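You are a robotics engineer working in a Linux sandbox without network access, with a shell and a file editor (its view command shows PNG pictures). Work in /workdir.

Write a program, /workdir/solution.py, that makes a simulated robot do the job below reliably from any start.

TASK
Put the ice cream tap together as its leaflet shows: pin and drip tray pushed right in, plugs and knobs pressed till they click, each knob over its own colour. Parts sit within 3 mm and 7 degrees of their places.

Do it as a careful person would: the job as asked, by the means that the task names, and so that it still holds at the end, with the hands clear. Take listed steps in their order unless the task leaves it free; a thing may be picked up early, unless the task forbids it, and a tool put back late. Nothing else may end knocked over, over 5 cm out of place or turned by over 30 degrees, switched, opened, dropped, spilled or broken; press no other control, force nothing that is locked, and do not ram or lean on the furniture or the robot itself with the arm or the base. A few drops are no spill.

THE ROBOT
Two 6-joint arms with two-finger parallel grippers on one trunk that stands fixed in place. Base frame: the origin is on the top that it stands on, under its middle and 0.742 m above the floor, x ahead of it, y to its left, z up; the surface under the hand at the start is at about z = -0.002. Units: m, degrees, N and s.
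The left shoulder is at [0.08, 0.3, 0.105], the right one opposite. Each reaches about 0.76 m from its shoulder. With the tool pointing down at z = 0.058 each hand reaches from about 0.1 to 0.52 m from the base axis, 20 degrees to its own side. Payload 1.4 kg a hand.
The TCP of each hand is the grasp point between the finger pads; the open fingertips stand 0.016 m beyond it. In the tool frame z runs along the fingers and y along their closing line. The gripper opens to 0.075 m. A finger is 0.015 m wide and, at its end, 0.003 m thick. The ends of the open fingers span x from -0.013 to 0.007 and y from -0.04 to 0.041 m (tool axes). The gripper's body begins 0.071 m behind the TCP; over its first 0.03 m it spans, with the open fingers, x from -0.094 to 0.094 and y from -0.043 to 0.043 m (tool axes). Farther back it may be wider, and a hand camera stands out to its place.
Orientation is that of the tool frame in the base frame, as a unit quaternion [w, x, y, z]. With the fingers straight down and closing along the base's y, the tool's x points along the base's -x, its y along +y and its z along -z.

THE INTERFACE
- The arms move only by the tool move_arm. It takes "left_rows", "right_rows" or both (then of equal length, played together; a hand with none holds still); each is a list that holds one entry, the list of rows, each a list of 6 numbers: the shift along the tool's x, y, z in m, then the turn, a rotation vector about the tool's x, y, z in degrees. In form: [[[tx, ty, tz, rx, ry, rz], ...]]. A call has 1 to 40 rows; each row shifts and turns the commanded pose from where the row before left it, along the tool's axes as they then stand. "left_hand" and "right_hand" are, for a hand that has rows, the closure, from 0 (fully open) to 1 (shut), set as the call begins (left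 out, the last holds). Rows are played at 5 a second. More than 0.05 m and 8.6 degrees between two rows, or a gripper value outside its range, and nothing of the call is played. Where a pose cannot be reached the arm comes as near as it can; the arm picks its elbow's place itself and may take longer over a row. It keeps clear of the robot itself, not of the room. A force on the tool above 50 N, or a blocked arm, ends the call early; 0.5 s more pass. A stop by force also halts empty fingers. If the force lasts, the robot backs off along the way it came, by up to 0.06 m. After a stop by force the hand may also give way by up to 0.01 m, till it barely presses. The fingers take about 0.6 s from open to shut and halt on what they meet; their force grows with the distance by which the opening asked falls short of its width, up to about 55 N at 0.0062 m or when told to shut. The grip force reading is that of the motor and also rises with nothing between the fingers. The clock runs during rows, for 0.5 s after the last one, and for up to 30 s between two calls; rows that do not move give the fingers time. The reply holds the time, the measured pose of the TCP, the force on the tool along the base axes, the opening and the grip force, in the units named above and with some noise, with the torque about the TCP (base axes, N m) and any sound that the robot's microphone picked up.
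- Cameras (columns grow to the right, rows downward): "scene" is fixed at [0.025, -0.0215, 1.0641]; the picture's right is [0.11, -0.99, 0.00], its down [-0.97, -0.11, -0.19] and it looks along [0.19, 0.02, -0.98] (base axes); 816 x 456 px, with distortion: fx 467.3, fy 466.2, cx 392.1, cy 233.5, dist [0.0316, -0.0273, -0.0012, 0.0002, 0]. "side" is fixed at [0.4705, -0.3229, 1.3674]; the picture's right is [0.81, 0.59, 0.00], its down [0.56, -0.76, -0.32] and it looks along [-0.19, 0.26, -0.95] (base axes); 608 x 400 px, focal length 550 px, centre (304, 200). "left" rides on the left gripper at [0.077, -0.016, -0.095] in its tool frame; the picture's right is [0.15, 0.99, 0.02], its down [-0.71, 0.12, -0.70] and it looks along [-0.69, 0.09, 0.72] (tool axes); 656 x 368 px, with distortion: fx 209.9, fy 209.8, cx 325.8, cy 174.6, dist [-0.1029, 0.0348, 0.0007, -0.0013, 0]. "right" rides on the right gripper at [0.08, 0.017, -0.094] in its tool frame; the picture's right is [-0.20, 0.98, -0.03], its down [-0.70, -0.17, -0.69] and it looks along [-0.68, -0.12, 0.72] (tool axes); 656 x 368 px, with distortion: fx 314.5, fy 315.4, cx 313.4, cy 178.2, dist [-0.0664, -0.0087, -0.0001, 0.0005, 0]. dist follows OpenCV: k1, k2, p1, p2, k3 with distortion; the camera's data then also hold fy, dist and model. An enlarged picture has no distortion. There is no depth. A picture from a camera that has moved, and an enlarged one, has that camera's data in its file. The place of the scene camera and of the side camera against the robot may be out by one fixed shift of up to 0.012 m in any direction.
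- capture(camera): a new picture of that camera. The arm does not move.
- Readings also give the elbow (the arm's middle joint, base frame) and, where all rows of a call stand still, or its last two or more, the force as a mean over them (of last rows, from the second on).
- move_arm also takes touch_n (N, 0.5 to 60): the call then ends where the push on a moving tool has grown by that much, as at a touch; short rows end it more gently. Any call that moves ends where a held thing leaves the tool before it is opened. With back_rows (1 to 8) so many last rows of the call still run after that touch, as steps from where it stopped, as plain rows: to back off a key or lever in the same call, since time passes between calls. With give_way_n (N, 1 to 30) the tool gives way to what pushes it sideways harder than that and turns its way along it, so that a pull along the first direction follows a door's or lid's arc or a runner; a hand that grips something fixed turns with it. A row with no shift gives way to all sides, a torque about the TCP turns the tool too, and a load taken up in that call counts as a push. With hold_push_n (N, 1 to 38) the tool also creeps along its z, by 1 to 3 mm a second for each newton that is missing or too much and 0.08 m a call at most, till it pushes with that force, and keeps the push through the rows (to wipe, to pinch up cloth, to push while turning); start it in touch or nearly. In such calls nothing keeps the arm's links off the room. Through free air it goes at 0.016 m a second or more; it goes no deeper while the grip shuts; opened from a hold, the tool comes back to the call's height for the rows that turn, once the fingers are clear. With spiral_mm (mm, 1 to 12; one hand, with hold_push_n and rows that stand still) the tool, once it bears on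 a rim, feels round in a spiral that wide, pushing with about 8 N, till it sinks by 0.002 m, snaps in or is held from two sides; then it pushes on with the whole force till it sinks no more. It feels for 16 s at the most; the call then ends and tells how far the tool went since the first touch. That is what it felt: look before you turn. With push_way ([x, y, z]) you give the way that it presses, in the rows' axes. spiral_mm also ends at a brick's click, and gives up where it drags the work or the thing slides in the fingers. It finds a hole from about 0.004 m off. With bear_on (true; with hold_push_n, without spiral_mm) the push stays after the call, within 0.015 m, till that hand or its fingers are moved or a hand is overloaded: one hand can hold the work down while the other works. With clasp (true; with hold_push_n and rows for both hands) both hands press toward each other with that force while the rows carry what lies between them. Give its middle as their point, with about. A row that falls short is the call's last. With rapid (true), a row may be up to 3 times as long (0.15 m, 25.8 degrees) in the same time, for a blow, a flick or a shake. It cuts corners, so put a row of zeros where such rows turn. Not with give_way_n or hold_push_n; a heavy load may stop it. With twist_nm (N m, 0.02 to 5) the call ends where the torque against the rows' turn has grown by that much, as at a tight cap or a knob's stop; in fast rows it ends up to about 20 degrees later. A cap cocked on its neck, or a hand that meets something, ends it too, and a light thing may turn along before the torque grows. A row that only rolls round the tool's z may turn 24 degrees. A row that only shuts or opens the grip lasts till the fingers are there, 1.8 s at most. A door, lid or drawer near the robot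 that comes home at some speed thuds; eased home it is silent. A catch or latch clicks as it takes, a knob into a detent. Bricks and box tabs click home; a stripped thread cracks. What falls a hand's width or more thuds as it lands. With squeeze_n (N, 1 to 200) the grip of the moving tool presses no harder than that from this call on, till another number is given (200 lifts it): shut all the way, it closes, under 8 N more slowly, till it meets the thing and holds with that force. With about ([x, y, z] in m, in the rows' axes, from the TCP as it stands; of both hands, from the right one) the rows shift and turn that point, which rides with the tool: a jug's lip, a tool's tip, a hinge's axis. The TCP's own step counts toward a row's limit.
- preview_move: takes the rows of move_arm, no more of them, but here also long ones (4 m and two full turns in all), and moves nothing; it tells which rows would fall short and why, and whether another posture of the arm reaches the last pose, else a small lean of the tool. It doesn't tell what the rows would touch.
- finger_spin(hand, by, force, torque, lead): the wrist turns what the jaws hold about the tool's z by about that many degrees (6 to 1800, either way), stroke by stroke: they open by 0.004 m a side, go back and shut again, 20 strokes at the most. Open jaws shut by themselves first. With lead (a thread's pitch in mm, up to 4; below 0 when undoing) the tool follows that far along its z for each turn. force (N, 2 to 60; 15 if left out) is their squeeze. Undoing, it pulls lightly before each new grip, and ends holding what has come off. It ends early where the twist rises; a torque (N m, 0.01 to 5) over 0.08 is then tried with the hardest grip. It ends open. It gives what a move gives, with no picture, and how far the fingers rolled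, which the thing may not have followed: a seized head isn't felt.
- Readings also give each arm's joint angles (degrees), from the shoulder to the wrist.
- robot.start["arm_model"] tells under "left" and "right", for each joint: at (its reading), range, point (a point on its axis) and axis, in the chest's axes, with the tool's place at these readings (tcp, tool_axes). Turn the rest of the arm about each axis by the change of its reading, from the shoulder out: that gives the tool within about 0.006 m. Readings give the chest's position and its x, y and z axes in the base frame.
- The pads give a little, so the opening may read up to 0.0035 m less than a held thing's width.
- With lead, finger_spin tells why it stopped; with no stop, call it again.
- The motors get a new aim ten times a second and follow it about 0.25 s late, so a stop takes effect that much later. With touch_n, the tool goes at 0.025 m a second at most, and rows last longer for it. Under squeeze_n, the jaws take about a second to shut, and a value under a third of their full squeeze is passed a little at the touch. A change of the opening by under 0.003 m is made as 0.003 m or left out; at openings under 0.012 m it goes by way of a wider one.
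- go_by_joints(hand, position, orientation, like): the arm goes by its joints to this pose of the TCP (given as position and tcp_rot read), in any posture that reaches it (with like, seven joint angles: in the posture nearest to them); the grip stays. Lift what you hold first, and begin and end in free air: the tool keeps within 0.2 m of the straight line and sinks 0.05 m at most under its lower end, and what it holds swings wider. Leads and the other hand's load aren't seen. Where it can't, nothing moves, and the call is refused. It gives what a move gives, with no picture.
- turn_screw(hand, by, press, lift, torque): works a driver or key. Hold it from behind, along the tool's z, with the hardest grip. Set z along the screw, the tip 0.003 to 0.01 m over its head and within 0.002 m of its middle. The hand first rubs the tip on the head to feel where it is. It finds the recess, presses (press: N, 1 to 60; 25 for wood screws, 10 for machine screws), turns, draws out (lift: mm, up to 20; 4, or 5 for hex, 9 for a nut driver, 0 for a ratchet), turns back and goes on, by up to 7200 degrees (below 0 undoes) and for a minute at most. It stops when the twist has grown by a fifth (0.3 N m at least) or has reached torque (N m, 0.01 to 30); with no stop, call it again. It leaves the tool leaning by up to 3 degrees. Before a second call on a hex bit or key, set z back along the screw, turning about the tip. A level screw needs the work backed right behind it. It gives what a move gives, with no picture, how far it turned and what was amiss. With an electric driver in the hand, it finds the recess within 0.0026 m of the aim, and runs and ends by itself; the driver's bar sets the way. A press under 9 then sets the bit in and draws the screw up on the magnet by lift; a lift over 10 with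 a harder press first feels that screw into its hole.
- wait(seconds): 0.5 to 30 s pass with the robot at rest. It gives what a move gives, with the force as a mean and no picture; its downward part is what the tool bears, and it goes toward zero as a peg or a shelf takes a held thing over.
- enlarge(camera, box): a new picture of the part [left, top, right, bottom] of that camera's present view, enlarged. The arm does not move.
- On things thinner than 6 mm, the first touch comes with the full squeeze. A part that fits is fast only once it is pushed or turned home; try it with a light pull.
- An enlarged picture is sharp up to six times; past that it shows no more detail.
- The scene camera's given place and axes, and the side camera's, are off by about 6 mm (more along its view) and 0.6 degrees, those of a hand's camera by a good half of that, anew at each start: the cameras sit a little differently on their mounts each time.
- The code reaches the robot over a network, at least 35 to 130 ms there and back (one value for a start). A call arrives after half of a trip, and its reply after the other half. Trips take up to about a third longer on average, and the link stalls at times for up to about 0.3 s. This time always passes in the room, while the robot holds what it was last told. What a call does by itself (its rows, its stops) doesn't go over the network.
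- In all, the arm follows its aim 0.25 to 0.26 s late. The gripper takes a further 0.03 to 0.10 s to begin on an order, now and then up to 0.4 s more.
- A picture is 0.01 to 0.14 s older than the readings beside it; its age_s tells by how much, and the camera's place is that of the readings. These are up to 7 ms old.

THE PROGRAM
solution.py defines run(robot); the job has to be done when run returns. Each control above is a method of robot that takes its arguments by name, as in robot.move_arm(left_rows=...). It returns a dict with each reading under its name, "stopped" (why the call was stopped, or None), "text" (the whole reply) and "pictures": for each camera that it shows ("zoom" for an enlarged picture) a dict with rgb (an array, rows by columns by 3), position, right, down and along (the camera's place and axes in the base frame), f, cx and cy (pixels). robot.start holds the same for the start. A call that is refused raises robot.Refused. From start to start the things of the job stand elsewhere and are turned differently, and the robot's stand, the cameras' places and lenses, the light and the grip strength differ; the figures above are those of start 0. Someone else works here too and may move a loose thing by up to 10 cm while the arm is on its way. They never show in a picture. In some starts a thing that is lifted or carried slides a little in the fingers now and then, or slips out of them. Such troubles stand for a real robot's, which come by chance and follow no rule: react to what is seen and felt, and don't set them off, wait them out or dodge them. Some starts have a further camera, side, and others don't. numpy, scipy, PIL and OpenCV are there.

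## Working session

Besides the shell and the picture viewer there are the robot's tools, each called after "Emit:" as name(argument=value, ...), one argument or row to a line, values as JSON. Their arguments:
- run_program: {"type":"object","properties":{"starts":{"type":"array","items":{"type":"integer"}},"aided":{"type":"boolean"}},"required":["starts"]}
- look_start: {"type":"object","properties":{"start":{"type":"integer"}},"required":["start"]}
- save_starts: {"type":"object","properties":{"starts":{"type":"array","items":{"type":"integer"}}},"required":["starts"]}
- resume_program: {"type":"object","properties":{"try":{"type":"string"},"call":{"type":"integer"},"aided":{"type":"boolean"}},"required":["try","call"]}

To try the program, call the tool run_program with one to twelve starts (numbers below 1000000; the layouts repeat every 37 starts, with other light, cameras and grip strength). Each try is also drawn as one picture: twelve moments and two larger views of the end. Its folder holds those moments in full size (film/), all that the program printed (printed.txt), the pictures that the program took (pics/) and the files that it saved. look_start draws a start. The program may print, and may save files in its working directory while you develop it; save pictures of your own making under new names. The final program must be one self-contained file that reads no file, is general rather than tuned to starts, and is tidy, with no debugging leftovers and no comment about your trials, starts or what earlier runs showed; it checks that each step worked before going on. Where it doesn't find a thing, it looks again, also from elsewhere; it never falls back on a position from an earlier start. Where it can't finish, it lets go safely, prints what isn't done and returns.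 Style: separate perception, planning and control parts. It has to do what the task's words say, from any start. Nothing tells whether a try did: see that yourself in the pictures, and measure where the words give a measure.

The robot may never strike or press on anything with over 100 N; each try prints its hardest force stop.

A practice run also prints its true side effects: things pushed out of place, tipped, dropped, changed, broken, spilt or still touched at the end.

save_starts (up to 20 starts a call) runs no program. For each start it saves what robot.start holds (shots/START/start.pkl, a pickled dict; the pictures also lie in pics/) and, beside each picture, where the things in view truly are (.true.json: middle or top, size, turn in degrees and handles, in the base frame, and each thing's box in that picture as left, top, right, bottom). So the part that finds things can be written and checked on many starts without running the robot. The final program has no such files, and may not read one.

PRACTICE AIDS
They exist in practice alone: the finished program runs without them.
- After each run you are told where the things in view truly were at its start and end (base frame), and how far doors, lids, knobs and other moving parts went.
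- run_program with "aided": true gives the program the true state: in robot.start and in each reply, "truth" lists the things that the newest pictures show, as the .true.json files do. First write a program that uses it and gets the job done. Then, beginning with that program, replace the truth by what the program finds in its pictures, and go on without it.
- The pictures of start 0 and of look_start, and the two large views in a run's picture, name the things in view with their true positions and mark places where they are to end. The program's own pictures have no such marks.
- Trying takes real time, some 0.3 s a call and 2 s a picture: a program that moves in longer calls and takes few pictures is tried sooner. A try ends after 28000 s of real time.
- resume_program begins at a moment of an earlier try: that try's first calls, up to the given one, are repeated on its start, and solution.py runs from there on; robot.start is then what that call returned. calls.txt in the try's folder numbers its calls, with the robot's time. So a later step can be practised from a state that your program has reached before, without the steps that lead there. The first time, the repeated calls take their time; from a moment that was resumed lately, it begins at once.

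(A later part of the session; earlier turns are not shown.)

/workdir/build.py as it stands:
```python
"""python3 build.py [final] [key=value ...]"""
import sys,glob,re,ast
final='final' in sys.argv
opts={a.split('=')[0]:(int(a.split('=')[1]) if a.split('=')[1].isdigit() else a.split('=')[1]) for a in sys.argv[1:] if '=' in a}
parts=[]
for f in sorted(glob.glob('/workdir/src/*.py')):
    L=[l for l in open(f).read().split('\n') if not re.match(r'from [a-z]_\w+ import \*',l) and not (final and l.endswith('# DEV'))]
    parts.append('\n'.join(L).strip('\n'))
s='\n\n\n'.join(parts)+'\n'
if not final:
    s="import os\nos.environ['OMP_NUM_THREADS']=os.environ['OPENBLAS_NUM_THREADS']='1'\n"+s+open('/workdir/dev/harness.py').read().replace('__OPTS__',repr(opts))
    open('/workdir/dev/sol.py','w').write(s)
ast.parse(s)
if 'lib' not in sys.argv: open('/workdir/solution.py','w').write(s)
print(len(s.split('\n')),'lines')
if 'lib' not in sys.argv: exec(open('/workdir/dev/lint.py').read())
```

Emit:
run_program(
  starts=[62,94,95,96,97,98,99,100,101,102,103,104],
)

```text
start 62: the program ran to its end; ended at 2079 s after 1285 calls; force stops 0; side effects: none; picture: runs/035_start62/film.png
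truly, at the start (base frame, m): draw valve middle [0.087, -0.013, 0.039], turned 39.0 degrees; draw lever middle [0.139, 0.233, 0.027], turned 177.0 degrees; draw valve middle [0.219, -0.174, 0.039], turned -75.0 degrees; draw lever middle [0.231, -0.221, 0.027], turned 94.0 degrees; draw valve middle [0.436, -0.05, 0.039], turned 121.0 degrees; draw lever middle [0.336, 0.135, 0.027], turned 77.0 degrees; pivot pin middle [0.329, -0.271, 0.0], turned -173.0 degrees; drip tray middle [0.174, -0.043, 0.004], turned -80.0 degrees; lever knob middle [0.171, 0.105, 0.011], turned 90.0 degrees; lever knob middle [0.241, 0.087, 0.007], turned 15.0 degrees; lever knob middle [0.278, 0.192, 0.007], turned -79.0 degrees; bleed plug middle [0.133, 0.157, 0.004], turned 117.0 degrees; bleed plug middle [0.381, 0.247, 0.004], turned -80.0 degrees; sump filter middle [0.353, 0.321, 0.024], turned 86.0 degrees; rinse jet middle [0.301, 0.387, 0.003], turned 53.0 degrees; thumb nut middle [0.218, -0.456, 0.093], turned -63.0 degrees
truly, at the end (base frame, m): draw valve middle [0.333, -0.052, 0.104], turned -121.0 degrees; draw lever middle [0.298, 0.002, 0.147], turned -81.0 degrees; draw valve middle [0.324, 0.006, 0.104], turned -152.0 degrees; draw lever middle [0.314, -0.113, 0.147], turned -82.0 degrees; draw valve middle [0.341, -0.109, 0.104], turned 76.0 degrees; draw lever middle [0.306, -0.055, 0.147], turned -81.0 degrees; pivot pin middle [0.301, -0.073, 0.124], turned -82.0 degrees; drip tray middle [0.289, -0.057, 0.013], turned -82.0 degrees; lever knob middle [0.29, 0.001, 0.19], turned 60.0 degrees; lever knob middle [0.298, -0.057, 0.19], turned 43.0 degrees; lever knob middle [0.307, -0.114, 0.19], turned 160.0 degrees; bleed plug middle [0.383, -0.103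, 0.111], turned -97.0 degrees; bleed plug middle [0.366, 0.011, 0.111], turned 97.0 degrees; thumb nut middle [0.218, -0.456, 0.093], turned -63.0 degrees; pump cover middle [0.244, -0.507, 0.068], turned -63.0 degrees; roller retainer middle [0.249, -0.505, 0.069], turned -63.0 degrees
Setback: the pin cannot be seated as it is held
Setback: the fingers missed the berry knob
The tap is put together.

start 94: the program ran to its end; ended at 1435 s after 924 calls; force stops 0; side effects: none; picture: runs/035_start94/film.png
truly, at the start (base frame, m): draw valve middle [0.246, 0.161, 0.039], turned 101.0 degrees; draw lever middle [0.316, 0.114, 0.028], turned 69.0 degrees; draw valve middle [0.319, -0.173, 0.039], turned -166.0 degrees; draw lever middle [0.15, -0.122, 0.028], turned 124.0 degrees; draw valve middle [0.192, 0.135, 0.039], turned 1.0 degrees; draw lever middle [0.489, 0.005, 0.028], turned 39.0 degrees; pivot pin middle [0.425, -0.223, 0.002], turned -151.0 degrees; drip tray middle [0.174, 0.028, 0.006], turned 118.0 degrees; lever knob middle [0.389, 0.115, 0.013], turned 69.0 degrees; lever knob middle [0.397, 0.222, 0.008], turned 6.0 degrees; lever knob middle [0.365, 0.275, 0.008], turned 34.0 degrees; bleed plug middle [0.271, -0.178, 0.015], turned 133.0 degrees; bleed plug middle [0.266, 0.239, 0.006], turned 5.0 degrees; sump filter middle [0.364, 0.345, 0.023], turned 86.0 degrees; pump roller middle [0.372, -0.357, 0.007], turned 59.0 degrees; thumb nut middle [0.316, -0.433, 0.095], turned -73.0 degrees
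truly, at the end (base frame, m): draw valve middle [0.383, 0.029, 0.101], turned 175.0 degrees; draw lever middle [0.358, 0.026, 0.142], turned -85.0 degrees; draw valve middle [0.388, -0.026, 0.101], turned 139.0 degrees; draw lever middle [0.363, -0.028, 0.142], turned -85.0 degrees; draw valve middle [0.393, -0.081, 0.101], turned -31.0 degrees; draw lever middle [0.367, -0.082, 0.142], turned -86.0 degrees; pivot pin middle [0.357, -0.043, 0.119], turned -85.0 degrees; drip tray middle [0.346, -0.028, 0.014], turned 95.0 degrees; lever knob middle [0.351, 0.026, 0.183], turned 147.0 degrees; lever knob middle [0.355, -0.028, 0.183], turned 155.0 degrees; lever knob middle [0.36, -0.083, 0.183], turned 180.0 degrees; bleed plug middle [0.432, -0.077, 0.107], turned -164.0 degrees; bleed plug middle [0.423, 0.032, 0.107], turned 74.0 degrees; thumb nut middle [0.316, -0.433, 0.095], turned -73.0 degrees; pump cover middle [0.333, -0.487, 0.069], turned -73.0 degrees; roller retainer middle [0.338, -0.486, 0.07], turned -73.0 degrees
The tap is put together.

start 95: the program ran to its end; ended at 1627 s after 1118 calls; force stops 0; side effects: none; picture: runs/035_start95/film.png
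truly, at the start (base frame, m): draw valve middle [0.438, -0.096, 0.035], turned -55.0 degrees; draw lever middle [0.356, -0.106, 0.025], turned 98.0 degrees; draw valve middle [0.136, 0.202, 0.035], turned 155.0 degrees; draw lever middle [0.159, -0.182, 0.025], turned -166.0 degrees; draw valve middle [0.38, 0.401, 0.035], turned -47.0 degrees; draw lever middle [0.274, 0.352, 0.025], turned -17.0 degrees; pivot pin middle [0.394, -0.134, 0.001], turned -171.0 degrees; drip tray middle [0.218, 0.14, 0.005], turned -89.0 degrees; lever knob middle [0.378, 0.246, 0.011], turned 48.0 degrees; lever knob middle [0.447, 0.226, 0.007], turned -111.0 degrees; lever knob middle [0.483, 0.261, 0.007], turned 142.0 degrees; bleed plug middle [0.285, 0.286, 0.005], turned 155.0 degrees; bleed plug middle [0.542, 0.395, 0.005], turned -129.0 degrees; leaflet middle [0.486, -0.381, 0.128], turned -93.0 degrees; sump filter middle [0.455, 0.393, 0.025], turned 45.0 degrees; thumb nut middle [0.23, -0.289, 0.101], turned -106.0 degrees
truly, at the end (base frame, m): draw valve middle [0.412, 0.066, 0.093], turned -27.0 degrees; draw lever middle [0.385, 0.115, 0.131], turned -86.0 degrees; draw valve middle [0.417, 0.015, 0.093], turned 27.0 degrees; draw lever middle [0.392, 0.013, 0.131], turned -85.0 degrees; draw valve middle [0.408, 0.117, 0.093], turned 4.0 degrees; draw lever middle [0.389, 0.064, 0.131], turned -86.0 degrees; pivot pin middle [0.383, 0.05, 0.11], turned -86.0 degrees; drip tray middle [0.374, 0.063, 0.012], turned -86.0 degrees; lever knob middle [0.378, 0.114, 0.169], turned 64.0 degrees; lever knob middle [0.382, 0.064, 0.169], turned -150.0 degrees; lever knob middle [0.386, 0.013, 0.169], turned -159.0 degrees; bleed plug middle [0.446, 0.12, 0.099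], turned 89.0 degrees; bleed plug middle [0.453, 0.018, 0.099], turned 94.0 degrees; thumb nut middle [0.196, -0.407, 0.101], turned -106.0 degrees; thumb nut middle [0.23, -0.289, 0.101], turned -106.0 degrees; pump cover middle [0.213, -0.348, 0.074], turned -106.0 degrees
truly, parts that move: pizza box left lid wing turns from 90 (shut) to 0 (open) degrees: 0 at the start, 0 to 0 on the way, 0 at the end
Setback: the vanilla knob is not where it was
The tap is put together.

start 96: the program ran to its end; ended at 1556 s after 984 calls; force stops 0; side effects: none; picture: runs/035_start96/film.png
truly, at the start (base frame, m): draw valve middle [0.177, 0.061, 0.039], turned -91.0 degrees; draw lever middle [0.436, 0.235, 0.028], turned -157.0 degrees; draw valve middle [0.252, -0.059, 0.039], turned 154.0 degrees; draw lever middle [0.266, 0.08, 0.028], turned 5.0 degrees; draw valve middle [0.495, -0.118, 0.039], turned -69.0 degrees; draw lever middle [0.323, -0.164, 0.028], turned -6.0 degrees; pivot pin middle [0.351, -0.228, 0.004], turned 178.0 degrees; drip tray middle [0.15, -0.14, 0.007], turned -13.0 degrees; lever knob middle [0.254, 0.227, 0.01], turned 163.0 degrees; lever knob middle [0.435, 0.126, 0.01], turned -156.0 degrees; lever knob middle [0.373, 0.217, 0.01], turned 110.0 degrees; bleed plug middle [0.188, -0.032, 0.016], turned 82.0 degrees; bleed plug middle [0.328, 0.134, 0.007], turned -27.0 degrees; spindle nut middle [0.365, 0.334, 0.007], turned 69.0 degrees; sump filter middle [0.469, 0.324, 0.024], turned 101.0 degrees; rinse jet middle [0.339, 0.395, 0.007], turned 112.0 degrees
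truly, at the end (base frame, m): draw valve middle [0.384, 0.037, 0.098], turned -4.0 degrees; draw lever middle [0.359, 0.037, 0.137], turned -91.0 degrees; draw valve middle [0.382, -0.068, 0.098], turned 131.0 degrees; draw lever middle [0.357, -0.068, 0.137], turned -91.0 degrees; draw valve middle [0.383, -0.016, 0.098], turned -84.0 degrees; draw lever middle [0.358, -0.016, 0.137], turned -91.0 degrees; pivot pin middle [0.351, -0.029, 0.116], turned -91.0 degrees; drip tray middle [0.343, -0.014, 0.015], turned 89.0 degrees; lever knob middle [0.352, 0.037, 0.177], turned 164.0 degrees; lever knob middle [0.351, -0.015, 0.177], turned -66.0 degrees; lever knob middle [0.35, -0.068, 0.177], turned 164.0 degrees; bleed plug middle [0.42, -0.069, 0.104], turned 6.0 degrees; bleed plug middle [0.422, 0.036, 0.104], turned 67.0 degrees; thumb nut middle [0.258, -0.399, 0.1], turned -76.0 degrees; pump cover middle [0.272, -0.456, 0.073], turned -76.0 degrees; thumb nut middle [0.286, -0.514, 0.1], turned -76.0 degrees
Setback: the berry knob is not where it was
The tap is put together.

start 97: the program ran to its end; ended at 1403 s after 920 calls; force stops 0; side effects: none; picture: runs/035_start97/film.png
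truly, at the start (base frame, m): draw valve middle [0.156, 0.132, 0.032], turned -151.0 degrees; draw lever middle [0.426, 0.321, 0.021], turned -114.0 degrees; draw valve middle [0.24, 0.209, 0.032], turned 150.0 degrees; draw lever middle [0.235, -0.191, 0.021], turned -46.0 degrees; draw valve middle [0.52, -0.144, 0.032], turned -75.0 degrees; draw lever middle [0.487, 0.115, 0.021], turned -115.0 degrees; pivot pin middle [0.42, -0.177, -0.003], turned -172.0 degrees; drip tray middle [0.172, -0.054, 0.0], turned -87.0 degrees; lever knob middle [0.3, 0.153, 0.003], turned 107.0 degrees; lever knob middle [0.342, 0.219, 0.003], turned -11.0 degrees; lever knob middle [0.348, 0.14, 0.003], turned 106.0 degrees; bleed plug middle [0.253, 0.274, 0.0], turned 104.0 degrees; bleed plug middle [0.372, 0.312, 0.0], turned 144.0 degrees; thumb nut middle [0.306, -0.384, 0.096], turned -61.0 degrees; pump roller middle [0.311, -0.296, 0.003], turned 94.0 degrees; pump roller middle [0.357, -0.426, 0.05], turned 119.0 degrees
truly, at the end (base frame, m): draw valve middle [0.414, -0.043, 0.09], turned 110.0 degrees; draw lever middle [0.373, 0.056, 0.129], turned -81.0 degrees; draw valve middle [0.398, 0.06, 0.09], turned 155.0 degrees; draw lever middle [0.382, 0.004, 0.129], turned -81.0 degrees; draw valve middle [0.406, 0.008, 0.09], turned -50.0 degrees; draw lever middle [0.39, -0.047, 0.129], turned -81.0 degrees; pivot pin middle [0.377, -0.01, 0.108], turned -81.0 degrees; drip tray middle [0.367, 0.0, 0.008], turned -81.0 degrees; lever knob middle [0.366, 0.055, 0.168], turned 82.0 degrees; lever knob middle [0.375, 0.003, 0.168], turned 160.0 degrees; lever knob middle [0.383, -0.048, 0.168], turned -174.0 degrees; bleed plug middle [0.435, 0.066, 0.097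], turned 85.0 degrees; bleed plug middle [0.452, -0.038, 0.097], turned -105.0 degrees; thumb nut middle [0.306, -0.384, 0.096], turned -61.0 degrees; pump cover middle [0.336, -0.437, 0.069], turned -61.0 degrees; thumb nut middle [0.366, -0.491, 0.096], turned -61.0 degrees
The tap is put together.

start 98: the program ran to its end; ended at 1458 s after 936 calls; force stops 0; side effects: none; picture: runs/035_start98/film.png
truly, at the start (base frame, m): draw valve middle [0.367, 0.172, 0.033], turned 55.0 degrees; draw lever middle [0.31, -0.24, 0.022], turned -137.0 degrees; draw valve middle [0.437, 0.159, 0.033], turned -163.0 degrees; draw lever middle [0.206, -0.155, 0.022], turned 45.0 degrees; draw valve middle [0.429, -0.107, 0.033], turned -98.0 degrees; draw lever middle [0.475, 0.355, 0.022], turned -164.0 degrees; pivot pin middle [0.366, -0.186, -0.003], turned -173.0 degrees; drip tray middle [0.144, 0.042, 0.0], turned -67.0 degrees; lever knob middle [0.365, 0.257, 0.003], turned -47.0 degrees; lever knob middle [0.47, 0.282, 0.003], turned 50.0 degrees; lever knob middle [0.166, 0.207, 0.003], turned 52.0 degrees; bleed plug middle [0.244, 0.293, 0.001], turned -93.0 degrees; bleed plug middle [0.249, 0.219, 0.001], turned 59.0 degrees; thumb nut middle [0.268, -0.387, 0.094], turned -91.0 degrees; sump filter middle [0.397, 0.437, 0.017], turned 97.0 degrees; leaflet middle [0.538, -0.414, 0.123], turned -84.0 degrees
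truly, at the end (base frame, m): draw valve middle [0.392, 0.023, 0.095], turned 125.0 degrees; draw lever middle [0.367, 0.021, 0.136], turned -84.0 degrees; draw valve middle [0.387, 0.078, 0.095], turned -77.0 degrees; draw lever middle [0.372, -0.033, 0.136], turned -84.0 degrees; draw valve middle [0.398, -0.031, 0.095], turned 168.0 degrees; draw lever middle [0.361, 0.075, 0.136], turned -84.0 degrees; pivot pin middle [0.361, 0.006, 0.113], turned -84.0 degrees; drip tray middle [0.351, 0.019, 0.008], turned -84.0 degrees; lever knob middle [0.353, 0.075, 0.176], turned 111.0 degrees; lever knob middle [0.359, 0.02, 0.176], turned 172.0 degrees; lever knob middle [0.365, -0.034, 0.176], turned 112.0 degrees; bleed plug middle [0.437, -0.027, 0.101], turned -95.0 degrees; bleed plug middle [0.426, 0.082, 0.101], turned 91.0 degrees; thumb nut middle [0.268, -0.387, 0.094], turned -91.0 degrees; pump cover middle [0.268, -0.447, 0.067], turned -91.0 degrees; thumb nut middle [0.267, -0.507, 0.094], turned -91.0 degrees
The tap is put together.

start 99: the program ran to its end; ended at 1585 s after 999 calls; force stops 0; side effects: none; picture: runs/035_start99/film.png
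truly, at the start (base frame, m): draw valve middle [0.087, -0.013, 0.039], turned 39.0 degrees; draw lever middle [0.139, 0.233, 0.027], turned 177.0 degrees; draw valve middle [0.219, -0.174, 0.039], turned -75.0 degrees; draw lever middle [0.231, -0.221, 0.027], turned 94.0 degrees; draw valve middle [0.436, -0.05, 0.039], turned 121.0 degrees; draw lever middle [0.336, 0.135, 0.027], turned 77.0 degrees; pivot pin middle [0.329, -0.271, 0.0], turned -173.0 degrees; drip tray middle [0.174, -0.043, 0.004], turned -80.0 degrees; lever knob middle [0.171, 0.105, 0.011], turned 90.0 degrees; lever knob middle [0.241, 0.087, 0.007], turned 15.0 degrees; lever knob middle [0.278, 0.192, 0.007], turned -79.0 degrees; bleed plug middle [0.133, 0.157, 0.004], turned 117.0 degrees; bleed plug middle [0.381, 0.247, 0.004], turned -80.0 degrees; sump filter middle [0.353, 0.321, 0.024], turned 86.0 degrees; rinse jet middle [0.301, 0.387, 0.003], turned 53.0 degrees; thumb nut middle [0.218, -0.456, 0.093], turned -63.0 degrees
truly, at the end (base frame, m): draw valve middle [0.333, -0.052, 0.104], turned -115.0 degrees; draw lever middle [0.297, 0.001, 0.147], turned -82.0 degrees; draw valve middle [0.324, 0.005, 0.104], turned -147.0 degrees; draw lever middle [0.314, -0.113, 0.147], turned -81.0 degrees; draw valve middle [0.341, -0.109, 0.104], turned 118.0 degrees; draw lever middle [0.306, -0.055, 0.147], turned -82.0 degrees; pivot pin middle [0.3, -0.072, 0.124], turned -82.0 degrees; drip tray middle [0.289, -0.057, 0.013], turned -82.0 degrees; lever knob middle [0.29, 0.0, 0.19], turned 43.0 degrees; lever knob middle [0.298, -0.056, 0.19], turned 88.0 degrees; lever knob middle [0.306, -0.114, 0.19], turned 159.0 degrees; bleed plug middle [0.383, -0.103, 0.111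], turned -99.0 degrees; bleed plug middle [0.366, 0.011, 0.111], turned 75.0 degrees; thumb nut middle [0.218, -0.456, 0.093], turned -63.0 degrees; pump cover middle [0.244, -0.507, 0.068], turned -63.0 degrees; roller retainer middle [0.249, -0.505, 0.069], turned -63.0 degrees
The tap is put together.

start 100: the program ran to its end; ended at 1467 s after 985 calls; force stops 0; side effects: none; picture: runs/035_start100/film.png
truly, at the start (base frame, m): draw valve middle [0.114, 0.113, 0.033], turned -117.0 degrees; draw lever middle [0.31, -0.091, 0.023], turned -5.0 degrees; draw valve middle [0.269, 0.37, 0.033], turned -105.0 degrees; draw lever middle [0.207, -0.203, 0.023], turned -134.0 degrees; draw valve middle [0.478, 0.127, 0.033], turned -119.0 degrees; draw lever middle [0.419, -0.082, 0.023], turned 42.0 degrees; pivot pin middle [0.346, -0.156, -0.001], turned -175.0 degrees; drip tray middle [0.176, -0.02, 0.002], turned 10.0 degrees; lever knob middle [0.488, 0.301, 0.004], turned 141.0 degrees; lever knob middle [0.429, 0.231, 0.004], turned 25.0 degrees; lever knob middle [0.113, 0.212, 0.004], turned 90.0 degrees; bleed plug middle [0.3, 0.271, 0.002], turned -177.0 degrees; bleed plug middle [0.532, 0.347, 0.002], turned 45.0 degrees; thumb nut middle [0.241, -0.34, 0.092], turned -66.0 degrees; pump cover middle [0.264, -0.393, 0.066], turned -66.0 degrees; pump roller middle [0.285, -0.384, 0.048], turned 114.0 degrees
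truly, at the end (base frame, m): draw valve middle [0.379, 0.049, 0.092], turned -70.0 degrees; draw lever middle [0.356, 0.102, 0.131], turned -91.0 degrees; draw valve middle [0.378, -0.003, 0.092], turned -80.0 degrees; draw lever middle [0.354, -0.002, 0.131], turned -92.0 degrees; draw valve middle [0.381, 0.102, 0.092], turned -102.0 degrees; draw lever middle [0.355, 0.05, 0.131], turned -91.0 degrees; pivot pin middle [0.348, 0.037, 0.11], turned -91.0 degrees; drip tray middle [0.34, 0.052, 0.01], turned -92.0 degrees; lever knob middle [0.35, 0.102, 0.17], turned 89.0 degrees; lever knob middle [0.348, 0.05, 0.17], turned 164.0 degrees; lever knob middle [0.347, -0.002, 0.17], turned -154.0 degrees; bleed plug middle [0.416, -0.003, 0.098], turned -112.0 degrees; bleed plug middle [0.419, 0.101, 0.098], turned 90.0 degrees; thumb nut middle [0.287, -0.445, 0.092], turned -66.0 degrees; thumb nut middle [0.241, -0.34, 0.092], turned -66.0 degrees; pump cover middle [0.264, -0.393, 0.066], turned -66.0 degrees
The tap is put together.

start 101: the program ran to its end; ended at 1504 s after 1020 calls; force stops 0; side effects: none; picture: runs/035_start101/film.png
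truly, at the start (base frame, m): draw valve middle [0.262, -0.062, 0.038], turned 175.0 degrees; draw lever middle [0.151, -0.071, 0.027], turned -161.0 degrees; draw valve middle [0.455, 0.159, 0.038], turned 21.0 degrees; draw lever middle [0.385, 0.282, 0.027], turned -172.0 degrees; draw valve middle [0.227, -0.026, 0.038], turned 138.0 degrees; draw lever middle [0.443, 0.112, 0.027], turned 18.0 degrees; pivot pin middle [0.382, -0.138, 0.003], turned 178.0 degrees; drip tray middle [0.119, 0.043, 0.006], turned 110.0 degrees; lever knob middle [0.354, 0.201, 0.013], turned 89.0 degrees; lever knob middle [0.298, 0.295, 0.009], turned -94.0 degrees; lever knob middle [0.229, 0.113, 0.009], turned -155.0 degrees; bleed plug middle [0.143, 0.3, 0.007], turned 92.0 degrees; bleed plug middle [0.321, 0.23, 0.007], turned 42.0 degrees; pump roller middle [0.334, -0.293, 0.008], turned 134.0 degrees; sump filter middle [0.385, 0.388, 0.024], turned 93.0 degrees; thumb nut middle [0.275, -0.371, 0.099], turned -64.0 degrees
truly, at the end (base frame, m): draw valve middle [0.375, -0.002, 0.097], turned 160.0 degrees; draw lever middle [0.343, 0.044, 0.136], turned -80.0 degrees; draw valve middle [0.366, 0.05, 0.097], turned 99.0 degrees; draw lever middle [0.333, 0.096, 0.136], turned -80.0 degrees; draw valve middle [0.356, 0.1, 0.097], turned -168.0 degrees; draw lever middle [0.351, -0.006, 0.136], turned -79.0 degrees; pivot pin middle [0.338, 0.029, 0.114], turned -80.0 degrees; drip tray middle [0.327, 0.041, 0.014], turned 101.0 degrees; lever knob middle [0.326, 0.094, 0.175], turned 152.0 degrees; lever knob middle [0.336, 0.043, 0.175], turned 160.0 degrees; lever knob middle [0.345, -0.007, 0.175], turned 161.0 degrees; bleed plug middle [0.394, 0.108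, 0.103], turned 117.0 degrees; bleed plug middle [0.413, 0.005, 0.103], turned 71.0 degrees; thumb nut middle [0.275, -0.371, 0.099], turned -64.0 degrees; thumb nut middle [0.326, -0.477, 0.099], turned -64.0 degrees; pump cover middle [0.3, -0.424, 0.072], turned -64.0 degrees
The tap is put together.

start 102: the program ran to its end; ended at 1428 s after 978 calls; force stops 0; side effects: none; picture: runs/035_start102/film.png
truly, at the start (base frame, m): draw valve middle [0.221, 0.171, 0.04], turned 172.0 degrees; draw lever middle [0.196, 0.12, 0.029], turned 5.0 degrees; draw valve middle [0.497, -0.008, 0.04], turned -5.0 degrees; draw lever middle [0.244, -0.215, 0.029], turned 75.0 degrees; draw valve middle [0.375, 0.176, 0.04], turned 41.0 degrees; draw lever middle [0.449, 0.364, 0.029], turned 177.0 degrees; pivot pin middle [0.424, -0.168, 0.004], turned -154.0 degrees; drip tray middle [0.177, -0.015, 0.007], turned -74.0 degrees; lever knob middle [0.275, 0.173, 0.01], turned -63.0 degrees; lever knob middle [0.331, 0.219, 0.01], turned 172.0 degrees; lever knob middle [0.349, 0.269, 0.01], turned -104.0 degrees; bleed plug middle [0.253, 0.281, 0.008], turned 18.0 degrees; bleed plug middle [0.312, 0.328, 0.008], turned 53.0 degrees; thumb nut middle [0.322, -0.369, 0.104], turned -52.0 degrees; sump filter middle [0.376, 0.362, 0.024], turned 122.0 degrees; pump roller middle [0.379, -0.402, 0.058], turned 128.0 degrees
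truly, at the end (base frame, m): draw valve middle [0.404, -0.02, 0.102], turned 94.0 degrees; draw lever middle [0.379, -0.026, 0.143], turned -76.0 degrees; draw valve middle [0.391, 0.033, 0.102], turned 94.0 degrees; draw lever middle [0.365, 0.027, 0.143], turned -76.0 degrees; draw valve middle [0.377, 0.086, 0.102], turned 124.0 degrees; draw lever middle [0.352, 0.08, 0.143], turned -76.0 degrees; pivot pin middle [0.362, 0.011, 0.12], turned -76.0 degrees; drip tray middle [0.35, 0.024, 0.015], turned -76.0 degrees; lever knob middle [0.345, 0.078, 0.184], turned 175.0 degrees; lever knob middle [0.358, 0.025, 0.184], turned -165.0 degrees; lever knob middle [0.372, -0.028, 0.184], turned 163.0 degrees; bleed plug middle [0.416, 0.096, 0.109], turned 88.0 degrees; bleed plug middle [0.442, -0.01, 0.109], turned 74.0 degrees; thumb nut middle [0.322, -0.369, 0.104], turned -52.0 degrees; pump cover middle [0.36, -0.417, 0.077], turned -52.0 degrees; roller retainer middle [0.365, -0.413, 0.078], turned -52.0 degrees
The tap is put together.

start 103: the program ran to its end; ended at 1933 s after 1221 calls; force stops 0; side effects: none; picture: runs/035_start103/film.png
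truly, at the start (base frame, m): draw valve middle [0.091, -0.08, 0.042], turned 48.0 degrees; draw lever middle [0.138, 0.049, 0.031], turned -1.0 degrees; draw valve middle [0.154, -0.242, 0.042], turned -70.0 degrees; draw lever middle [0.402, 0.125, 0.031], turned 180.0 degrees; draw valve middle [0.447, -0.069, 0.042], turned -134.0 degrees; draw lever middle [0.253, 0.213, 0.031], turned 71.0 degrees; pivot pin middle [0.291, -0.264, 0.004], turned 178.0 degrees; drip tray middle [0.202, -0.021, 0.007], turned -100.0 degrees; lever knob middle [0.305, 0.082, 0.01], turned 85.0 degrees; lever knob middle [0.225, 0.151, 0.01], turned -67.0 degrees; lever knob middle [0.513, 0.162, 0.01], turned 142.0 degrees; bleed plug middle [0.334, 0.217, 0.008], turned 37.0 degrees; bleed plug middle [0.425, 0.206, 0.008], turned 124.0 degrees; spindle nut middle [0.402, 0.303, 0.007], turned 113.0 degrees; rinse jet middle [0.439, 0.349, 0.006], turned 86.0 degrees; spacer sleeve middle [0.343, 0.357, 0.011], turned 71.0 degrees
truly, at the end (base frame, m): draw valve middle [0.336, -0.133, 0.108], turned -98.0 degrees; draw lever middle [0.31, -0.127, 0.151], turned -102.0 degrees; draw valve middle [0.361, -0.02, 0.108], turned 79.0 degrees; draw lever middle [0.334, -0.014, 0.151], turned -102.0 degrees; draw valve middle [0.349, -0.076, 0.108], turned 106.0 degrees; draw lever middle [0.322, -0.071, 0.151], turned -102.0 degrees; pivot pin middle [0.311, -0.084, 0.127], turned -102.0 degrees; drip tray middle [0.305, -0.067, 0.016], turned -102.0 degrees; lever knob middle [0.327, -0.013, 0.194], turned 123.0 degrees; lever knob middle [0.314, -0.07, 0.194], turned 137.0 degrees; lever knob middle [0.302, -0.125, 0.194], turned 104.0 degrees; bleed plug middle [0.377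, -0.142, 0.115], turned -99.0 degrees; bleed plug middle [0.402, -0.029, 0.115], turned 96.0 degrees; thumb nut middle [0.125, -0.441, 0.101], turned -104.0 degrees; leaflet middle [0.349, -0.538, 0.13], turned -102.0 degrees; pump cover middle [0.111, -0.499, 0.074], turned -104.0 degrees
Setback: the left arm meets something
The tap is put together.

start 104: the program ran to its end; ended at 1982 s after 1191 calls; force stops 0; side effects: none; picture: runs/035_start104/film.png
truly, at the start (base frame, m): draw valve middle [0.207, 0.041, 0.038], turned -108.0 degrees; draw lever middle [0.103, -0.015, 0.027], turned -132.0 degrees; draw valve middle [0.233, -0.027, 0.038], turned -180.0 degrees; draw lever middle [0.385, -0.198, 0.027], turned 93.0 degrees; draw valve middle [0.13, 0.103, 0.038], turned 66.0 degrees; draw lever middle [0.441, -0.247, 0.027], turned -171.0 degrees; pivot pin middle [0.324, -0.271, 0.001], turned -176.0 degrees; drip tray middle [0.173, -0.113, 0.005], turned 177.0 degrees; lever knob middle [0.515, 0.191, 0.007], turned 98.0 degrees; lever knob middle [0.307, 0.201, 0.007], turned -114.0 degrees; lever knob middle [0.416, 0.079, 0.007], turned -83.0 degrees; bleed plug middle [0.344, 0.124, 0.005], turned -72.0 degrees; bleed plug middle [0.275, 0.145, 0.014], turned 55.0 degrees; sump filter middle [0.438, 0.333, 0.022], turned 73.0 degrees; spindle nut middle [0.329, 0.322, 0.004], turned 68.0 degrees; rinse jet middle [0.388, 0.371, 0.004], turned 118.0 degrees
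truly, at the end (base frame, m): draw valve middle [0.365, -0.114, 0.101], turned 161.0 degrees; draw lever middle [0.346, -0.002, 0.142], turned -94.0 degrees; draw valve middle [0.369, -0.059, 0.101], turned 104.0 degrees; draw lever middle [0.342, -0.058, 0.142], turned -94.0 degrees; draw valve middle [0.372, -0.004, 0.101], turned 118.0 degrees; draw lever middle [0.338, -0.113, 0.142], turned -94.0 degrees; pivot pin middle [0.334, -0.071, 0.119], turned -94.0 degrees; drip tray middle [0.326, -0.055, 0.013], turned -94.0 degrees; lever knob middle [0.338, -0.002, 0.184], turned 101.0 degrees; lever knob middle [0.335, -0.057, 0.184], turned -120.0 degrees; lever knob middle [0.331, -0.113, 0.184], turned 173.0 degrees; bleed plug middle [0.412, -0.006, 0.107], turned 69.0 degrees; bleed plug middle [0.405, -0.117, 0.107], turned -15.0 degrees; thumb nut middle [0.223, -0.445, 0.094], turned -142.0 degrees; pump cover middle [0.178, -0.481, 0.069], turned -142.0 degrees; roller retainer middle [0.181, -0.485, 0.069], turned -142.0 degrees
Setback: the right arm was stopped: stopped in row 16 (right hand): the held thing left the tool; the commanded pose is now the measured one
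Setback: the berry knob is not where it was
The tap is put together.
```

```bash
cd /workdir; ls runs/035_start103 runs/035_start103/film; grep -rl "truly" runs/035_start103 2>/dev/null | head; ls dev | tr '\n' ' '; echo; grep -n -B22 -A6 "SETBACK" runs/035_start103/dbg/log.txt | cut -c1-260
```

```text
runs/035_start103:
calls.txt
dbg
film
film.png
pics
printed.txt
solution.py

runs/035_start103/film:
00_0s.png
01_51s.png
02_96s.png
03_215s.png
04_299s.png
05_463s.png
06_646s.png
07_937s.png
08_1100s.png
09_1364s.png
10_1597s.png
11_1933s.png
runs/035_start103/solution.py
__pycache__ basic.py ed.py feeds.py harness.py lg.sh lint.py m.py miss.py mont.py off.py resurvey.py sf.py shapefit.py sol.py stops.py sum.sh sv.py t_at.py t_balls.py t_boards.py t_boards2.py t_crop.py t_far.py t_gap.py t_held.py t_held2.py t_k.py t_lead.py t_lead2.py t_lead3.py t_lev.py t_lev2.py t_lev3.py t_lev4.py t_lev5.py t_lev6.py t_lever.py t_miss.py t_moved.py t_new.py t_pin.py t_push3.py t_rec.py t_reg.py t_replan.py t_ring.py t_seat.py t_self.py t_stock3.py t_sweep.py t_sweep2.py t_tight.py t_tq.py t_tr2.py t_tr3.py t_tr4.py t_tr5.py t_tr6.py t_tr7.py t_tr8.py t_tr9.py t_tray.py t_tray10.py t_tray11.py t_tray9.py t_tried.py t_way.py t_wide.py t_wide2.py t_wide3.py trays.py tri.py vis.py 
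898-[680 1110s]   feed 34.0 reached 34.3 push 0.8 behind 0.0  [ 0.2  0.3 -0.   0.1  0.   0.1]
899-[681 1111s]   nudge [-20.48, 20.97, 13.39, 54.4, 0.51, -43.92] [-0.04, 0.57, 0.59, -1.09, 0.07, -0.14] [-0.12, 0.62, 0.52, -0.89, 0.29, -0.48] [-0.49, 0.9, 0.15, -0.19, 0.45, -0.83] [-0.41, 0.85, 0.22, -0.57, 0.24, -0.48] [-0.51, -0.63, -0.92, -0.55, -0.28
900-[681 1111s]   feed 40.0 reached 40.0 push -0.1 behind 0.0  [ 0.3  0.3 -0.  -0.3 -0.  -0.3]
901-[682 1113s] picked pin miss 0.4 width 18.9
902-[683 1115s]   nudge [-20.61, 21.59, 13.93, 53.34, 0.81, -44.37] [0.04, -1.49, -2.75, 4.23, -0.11, 0.16] [0.03, -1.59, -2.14, 3.64, -0.1, 0.07] [-0.4, 0.86, 0.2, -0.4, 0.23, -0.5] [-0.39, -0.35, -1.35, 0.91, -0.11, -0.21] [-0.51, -0.63, -0.92, -0.55, -0.28,
903-[684 1116s]   nudge [-20.58, 20.0, 11.79, 56.98, 0.71, -44.31] [0.05, -1.09, -3.72, 4.86, -0.13, 0.25] [0.03, -1.12, -3.78, 4.94, -0.03, 0.21] [-0.39, -0.35, -1.35, 0.91, -0.11, -0.21] [-0.37, -0.33, -1.29, 0.83, -0.21, -0.17] [-0.51, -0.55, -1.05, -0.51, 
904-[685 1116s] held 0.64 70 [-0.9  0.1  0.3 -0.   2.6  0.6] [ 19.  77.  74. -28. -64. -39. -61.]
905-[688 1126s] travel left [5, 7, 2] [-79. -10.  38.  57.  -2.   6.] lack [-0.1  0.5  1.3 -1.2 -0.5 -0.5]
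906-[689 1126s] held 0.7 75 [-1.   0.1  0.   0.   4.2 -0.5] [72. 91.]
907-[690 1127s]   nudge [-78.7, -10.39, 37.0, 57.8, -1.49, 6.81] [0.06, -0.45, 2.61, -3.04, -0.29, 0.06] [0.07, -1.68, 2.63, -2.9, -0.21, 0.5] [-0.58, 0.88, 1.15, -1.71, -0.76, -0.63] [-0.29, 0.93, 1.13, -1.85, -0.84, -0.74] [-0.51, -0.48, -1.12, -0.49, -0.28,
908-[691 1128s]   nudge [-78.62, -12.07, 39.63, 54.9, -1.7, 7.31] [0.06, 0.87, 2.55, -3.24, -0.38, -0.37] [-0.05, 0.07, 2.47, -2.89, -0.01, 0.08] [-0.29, 0.93, 1.13, -1.85, -0.84, -0.74] [-0.18, 1.74, 1.22, -2.2, -1.21, -1.19] [-0.51, -0.18, -1.03, -0.79, -0.2
909-[691 1128s] strain 6.2 [ 0.4 -3.   7.9]
910-[692 1129s]   nudge [-78.68, -12.01, 42.1, 52.0, -1.71, 7.39] [0.18, 0.55, 2.62, -3.5, -0.67, -0.39] [0.18, 0.52, 2.73, -3.2, -0.09, 0.19] [-0.18, 1.74, 1.22, -2.2, -1.21, -1.19] [-0.18, 1.76, 1.11, -2.49, -1.79, -1.78] [-0.51, -0.18, -0.94, -1.09, -0.28, 
911-[692 1129s] strain 6.5 [ 0.4 -2.1  8.4]
912-[693 1130s]   nudge [-78.49, -11.48, 44.83, 48.81, -1.8, 7.58] [0.07, -0.13, 2.39, -3.52, -0.88, -0.53] [0.06, -0.41, 3.47, -4.51, -0.22, 1.04] [-0.18, 1.76, 1.11, -2.49, -1.79, -1.78] [-0.18, 0.36, 0.02, -1.51, -2.45, -3.34] [-0.51, -0.11, -0.89, -1.39, -
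913-[693 1130s] strain 8.3 [ 3.2 -0.8  1.6]
914-[694 1132s]   nudge [-78.43, -11.9, 48.3, 44.3, -2.02, 8.62] [0.01, 0.29, -1.08, 0.99, -0.66, -1.56] [0.34, 0.39, -0.41, 0.3, -0.08, -0.33] [-0.18, 0.36, 0.02, -1.51, -2.45, -3.34] [-0.51, 0.94, -1.45, 0.91, -3.02, -4.58] [-0.51, 0.03, -0.96, -1.43, -0.28,
915-[694 1132s] strain 10.9 [ 2.7  3.1 -2.1]
916-[695 1133s]   nudge [-78.09, -11.51, 47.89, 44.6, -2.1, 8.29] [-0.33, -0.1, -0.67, 0.69, -0.58, -1.24] [-0.12, -0.08, -0.68, 0.6, -0.12, -0.19] [-0.51, 0.94, -1.45, 0.91, -3.02, -4.58] [-0.72, 0.16, -1.45, 1.0, -3.48, -5.63] [-0.55, 0.01, -1.1, -1.38, -0.2
917-[695 1133s] strain 13.5 [ 3.6  1.5 -3.8]
918-[696 1134s]   nudge [-78.21, -11.59, 47.21, 45.2, -2.22, 8.1] [-0.21, -0.02, 0.0, 0.09, -0.46, -1.05] [-0.18, -0.11, -0.0, -0.01, 0.12, -0.3] [-0.72, 0.16, -1.45, 1.0, -3.48, -5.63] [-0.74, 0.25, -1.44, 1.09, -4.06, -6.37] [-0.55, 0.01, -1.21, -1.34, -0.28
919-[696 1134s] strain 15.7 [ 7.5  0.3 -2.4]
920:[697 1135s] SETBACK the left arm meets something 
921-[700 1139s] renewed True [-0.1   0.42 -0.83  0.46 -0.08 -0.26]
922-[702 1146s] travel left [7, 4, 2] [-23.  14.  13.  56.   6. -45.] lack [ 0.1  0.3  0.2 -0.  -0.   0.1]
923-[703 1146s] held 0.72 111 [-3.1 -0.  -0.9 -0.1 17.4 -0.3] [-37. -17.  97. -30. -54. -54. -58.]
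924-[706 1153s] travel left [5, 4, 2] [-31.   4.  28.  41.  19. -49.] lack [ 0.1  0.8 -0.2 -0.2  0.1  0.3]
925-[707 1153s] held 0.65 111 [-0.  -0.  -0.  -0.  -0.  -0.1] [79. 82.]
926-[708 1154s]   nudge [-30.71, 2.82, 27.93, 41.41, 19.19, -49.7] [0.24, 1.16, 1.52, -2.63, -0.05, 0.32] [0.3, 1.17, 1.65, -2.82, -0.0, 0.3] [-0.18, 0.67, 0.41, -0.77, 0.38, -0.04] [0.07, 0.67, 0.29, -0.57, 0.33, 0.15] [-0.3, -0.7, -0.4, -0.6, -0.3, -0.3] [0.
```

View /workdir/runs/035_start103/film.png

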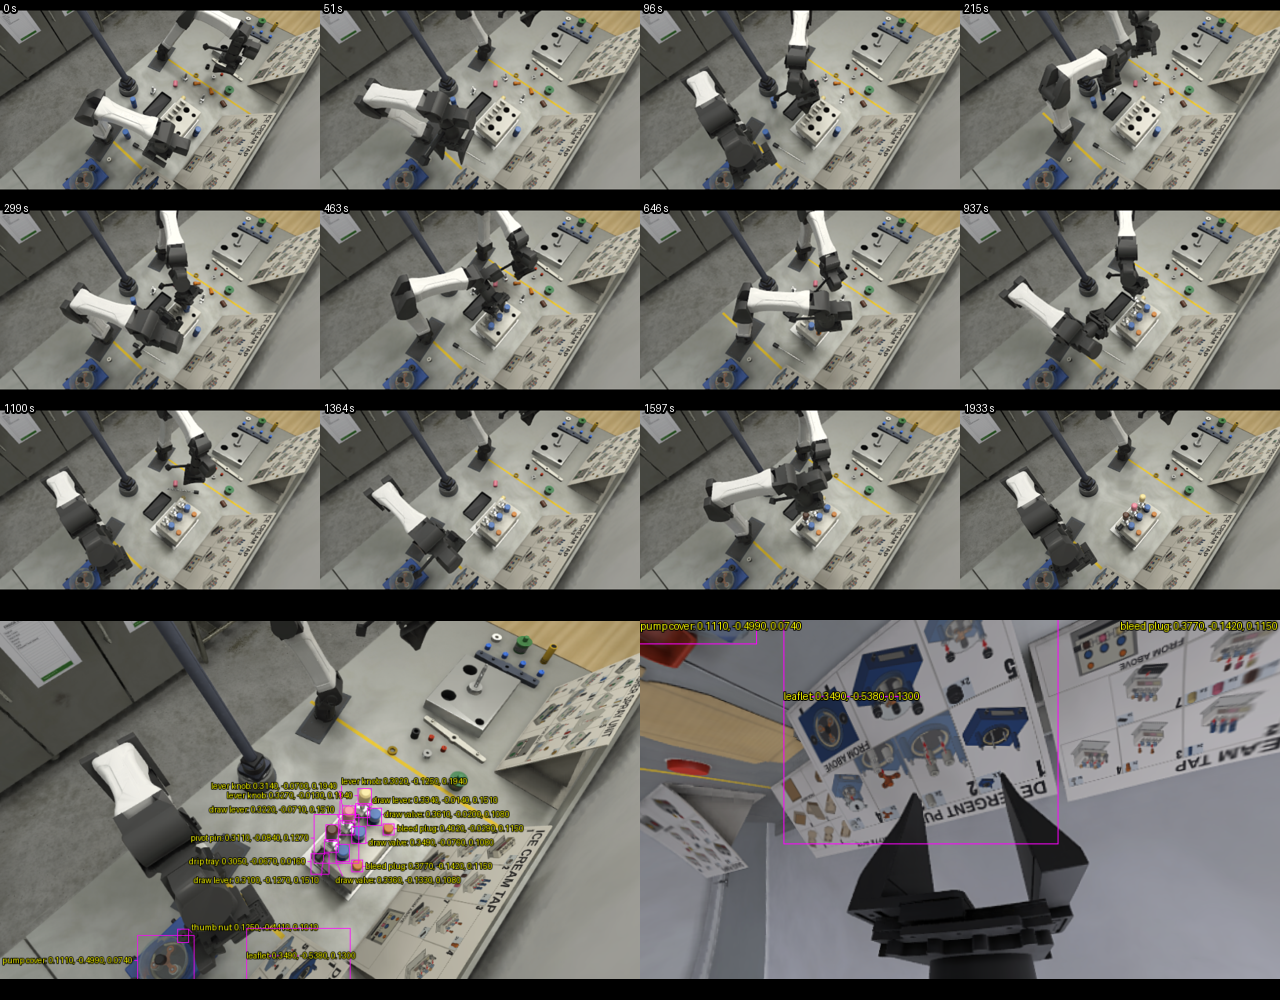

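```bash
cd /workdir && python3 build.py final && cp solution.py tmp/final_036.py && rm -rf /tmp/src_036 && cp -r src /tmp/src_036 && sed -n 1,40p solution.py && echo ... && grep -n -i -E "\blog\(|dump\(|show\(|show_map|checkpoint|open\(|pickle|truth|DEV|trial|start [0-9]|run [0-9]|earlier run|debug|imwrite|print\(" solution.py; echo; grep -n "#" solution.py | grep -v "=====" ; python3 -m pyflakes solution.py 2>&1 | head; awk 'length>130' solution.py | wc -l
```

```text
2935 lines
unused ['_']
long []
"""Puts the ice cream tap together: valves, plugs, levers, pin, knobs and drip tray, in the leaflet's order.

Perception fits models of the tap and its parts to the pictures of the two hand cameras, and learns the
arms' errors from the same pictures. Planning picks grasps, regrasps, viewpoints and free ways. Control
carries them out in small steps and checks each result; after a setback it looks the bench over again.
"""

import contextlib
import copy
import functools
import itertools
import math
import re

import cv2
import numpy as np
from scipy import ndimage
from scipy.optimize import least_squares, linear_sum_assignment
from scipy.sparse.csgraph import dijkstra
from scipy.spatial import cKDTree
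from scipy.spatial.transform import Rotation

# ======================================================================================
# Geometry and kinematics
# ======================================================================================

MM = 1e-3
DEG = math.pi / 180
EX, EY, EZ = np.eye(3)
HANDS = ('left', 'right')


def unit(v):
    v = np.asarray(v, float)
    return v / (np.linalg.norm(v, axis=-1, keepdims=True) + 1e-12)


def norm(v):
    return float(np.linalg.norm(v))

...
557:    logs = np.log(np.maximum(rgb, 0) + 8.0)
583:    axes, by which the pose may be off (one standard deviation each)."""
759:    for _ in range(2 + max(0, round(math.log(width / fine, 2.5)))):
805:            image = likeness(self.rgb, colour) if colour in TINTS else -np.log(self.rgb.mean(2) + 25)
1119:def footprint(points, margin=0.0):
1193:        cells = np.argwhere((self.agreement > 0.22) & ~footprint(apply(tap.frame, skin_of(tap.shapes) * MM), 0.03))
1217:        slope = np.hypot(*(cv2.Sobel(np.log(smooth + 20), -1, k, 1 - k) for k in (0, 1))).max(2) / 8
1228:            logs = np.log(small + 30)
1266:            cells = np.argwhere(footprint(board.reshape(4, 3), 5 * MM))
1273:        logs = np.log(small.mean(2) + 20)
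1367:                claimed |= footprint(part.skin(scale), 4 * MM)
1460:        heights[footprint(ring(np.arange(12) * math.pi / 6) * 0.06)] = 0.03
1461:        heights[footprint(self.on_tap(BASE))] = PLATE * MM * self.tap_known
1471:            cells = np.argwhere(footprint(centre + corners((-1, -1, 0), (1, 1, 0)) * radius * self.scale * MM))
1628:        mask = footprint(self.on_tap(BASE), margin)
1630:            mask |= footprint(arm.kinematics.base + corners(-FOOT, FOOT), margin)
1632:            mask |= footprint(part.skin(self.scale), margin)
1638:            foot = footprint(arm.kinematics.base + ring(np.arange(12) * math.pi / 6) * [0.08, 0.14, 0])
2893:        print('Setback:', setback)
2913:        print('Not done: ' + ', '.join(undone) if undone else 'The tap is put together.')

24:# Geometry and kinematics
225:# Shapes. They are drawn in millimetres. `edges` gives points on the edges that an eye may
226:# see, the edges' directions, the way out of the shape there, and a code for each point.
417:# The tap, its parts and the gripper, in millimetres at their usual size.
418:# The tap's frame: origin on the table under the middle bore, x to the back, y to the left.
547:# Perception: pictures, colours, and fitting shapes to the edges in pictures
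550:# For each colour: its hue and the leeway of that (degrees), its least and greatest strength.
855:# Perception: where the hands and their cameras truly are, learnt from pictures of the tap
867:    # The errors: joint offsets, joint play that fades as the arm moves on, sag under the arm's own
868:    # weight, the twist of the arm's foot, and the twist of the camera on its bracket.
1097:# Perception: a map of the table, and the parts on it
1374:# Perception: all that is known of the bench, and how new pictures change it
1477:    # The tap and the arms
1607:    # The table
1651:    # Parts in a hand and in the tap
1733:# Planning: free space and ways through it
1736:# Balls (x, y, z, radius) in the tool's frame that cover a finger, with y from its pad, and the hand.
1928:# Planning: looks, grasps and pushes
1931:# Sweeps of the left arm over the table: the first joint's angles, and those of the other joints with the hand
1932:# low, and with the hand clear of any leaflet.
2106:# Ever bolder ways to get at a part: the trim and the leeway of the space (mm), and how far askew (degrees)
2107:# and off the part's middle (mm) the fingers come.
2217:# Control: one arm
2411:# Control: both arms at the job
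2415:# A picture with too little in it can make a fit fail. That is taken like any other setback.
2434:    # Getting about
2502:    # Looking the bench over
2581:    # Taking parts up and putting them down
2653:    # Seating
2851:    # The whole job
python3.13: No module named pyflakes
0
```

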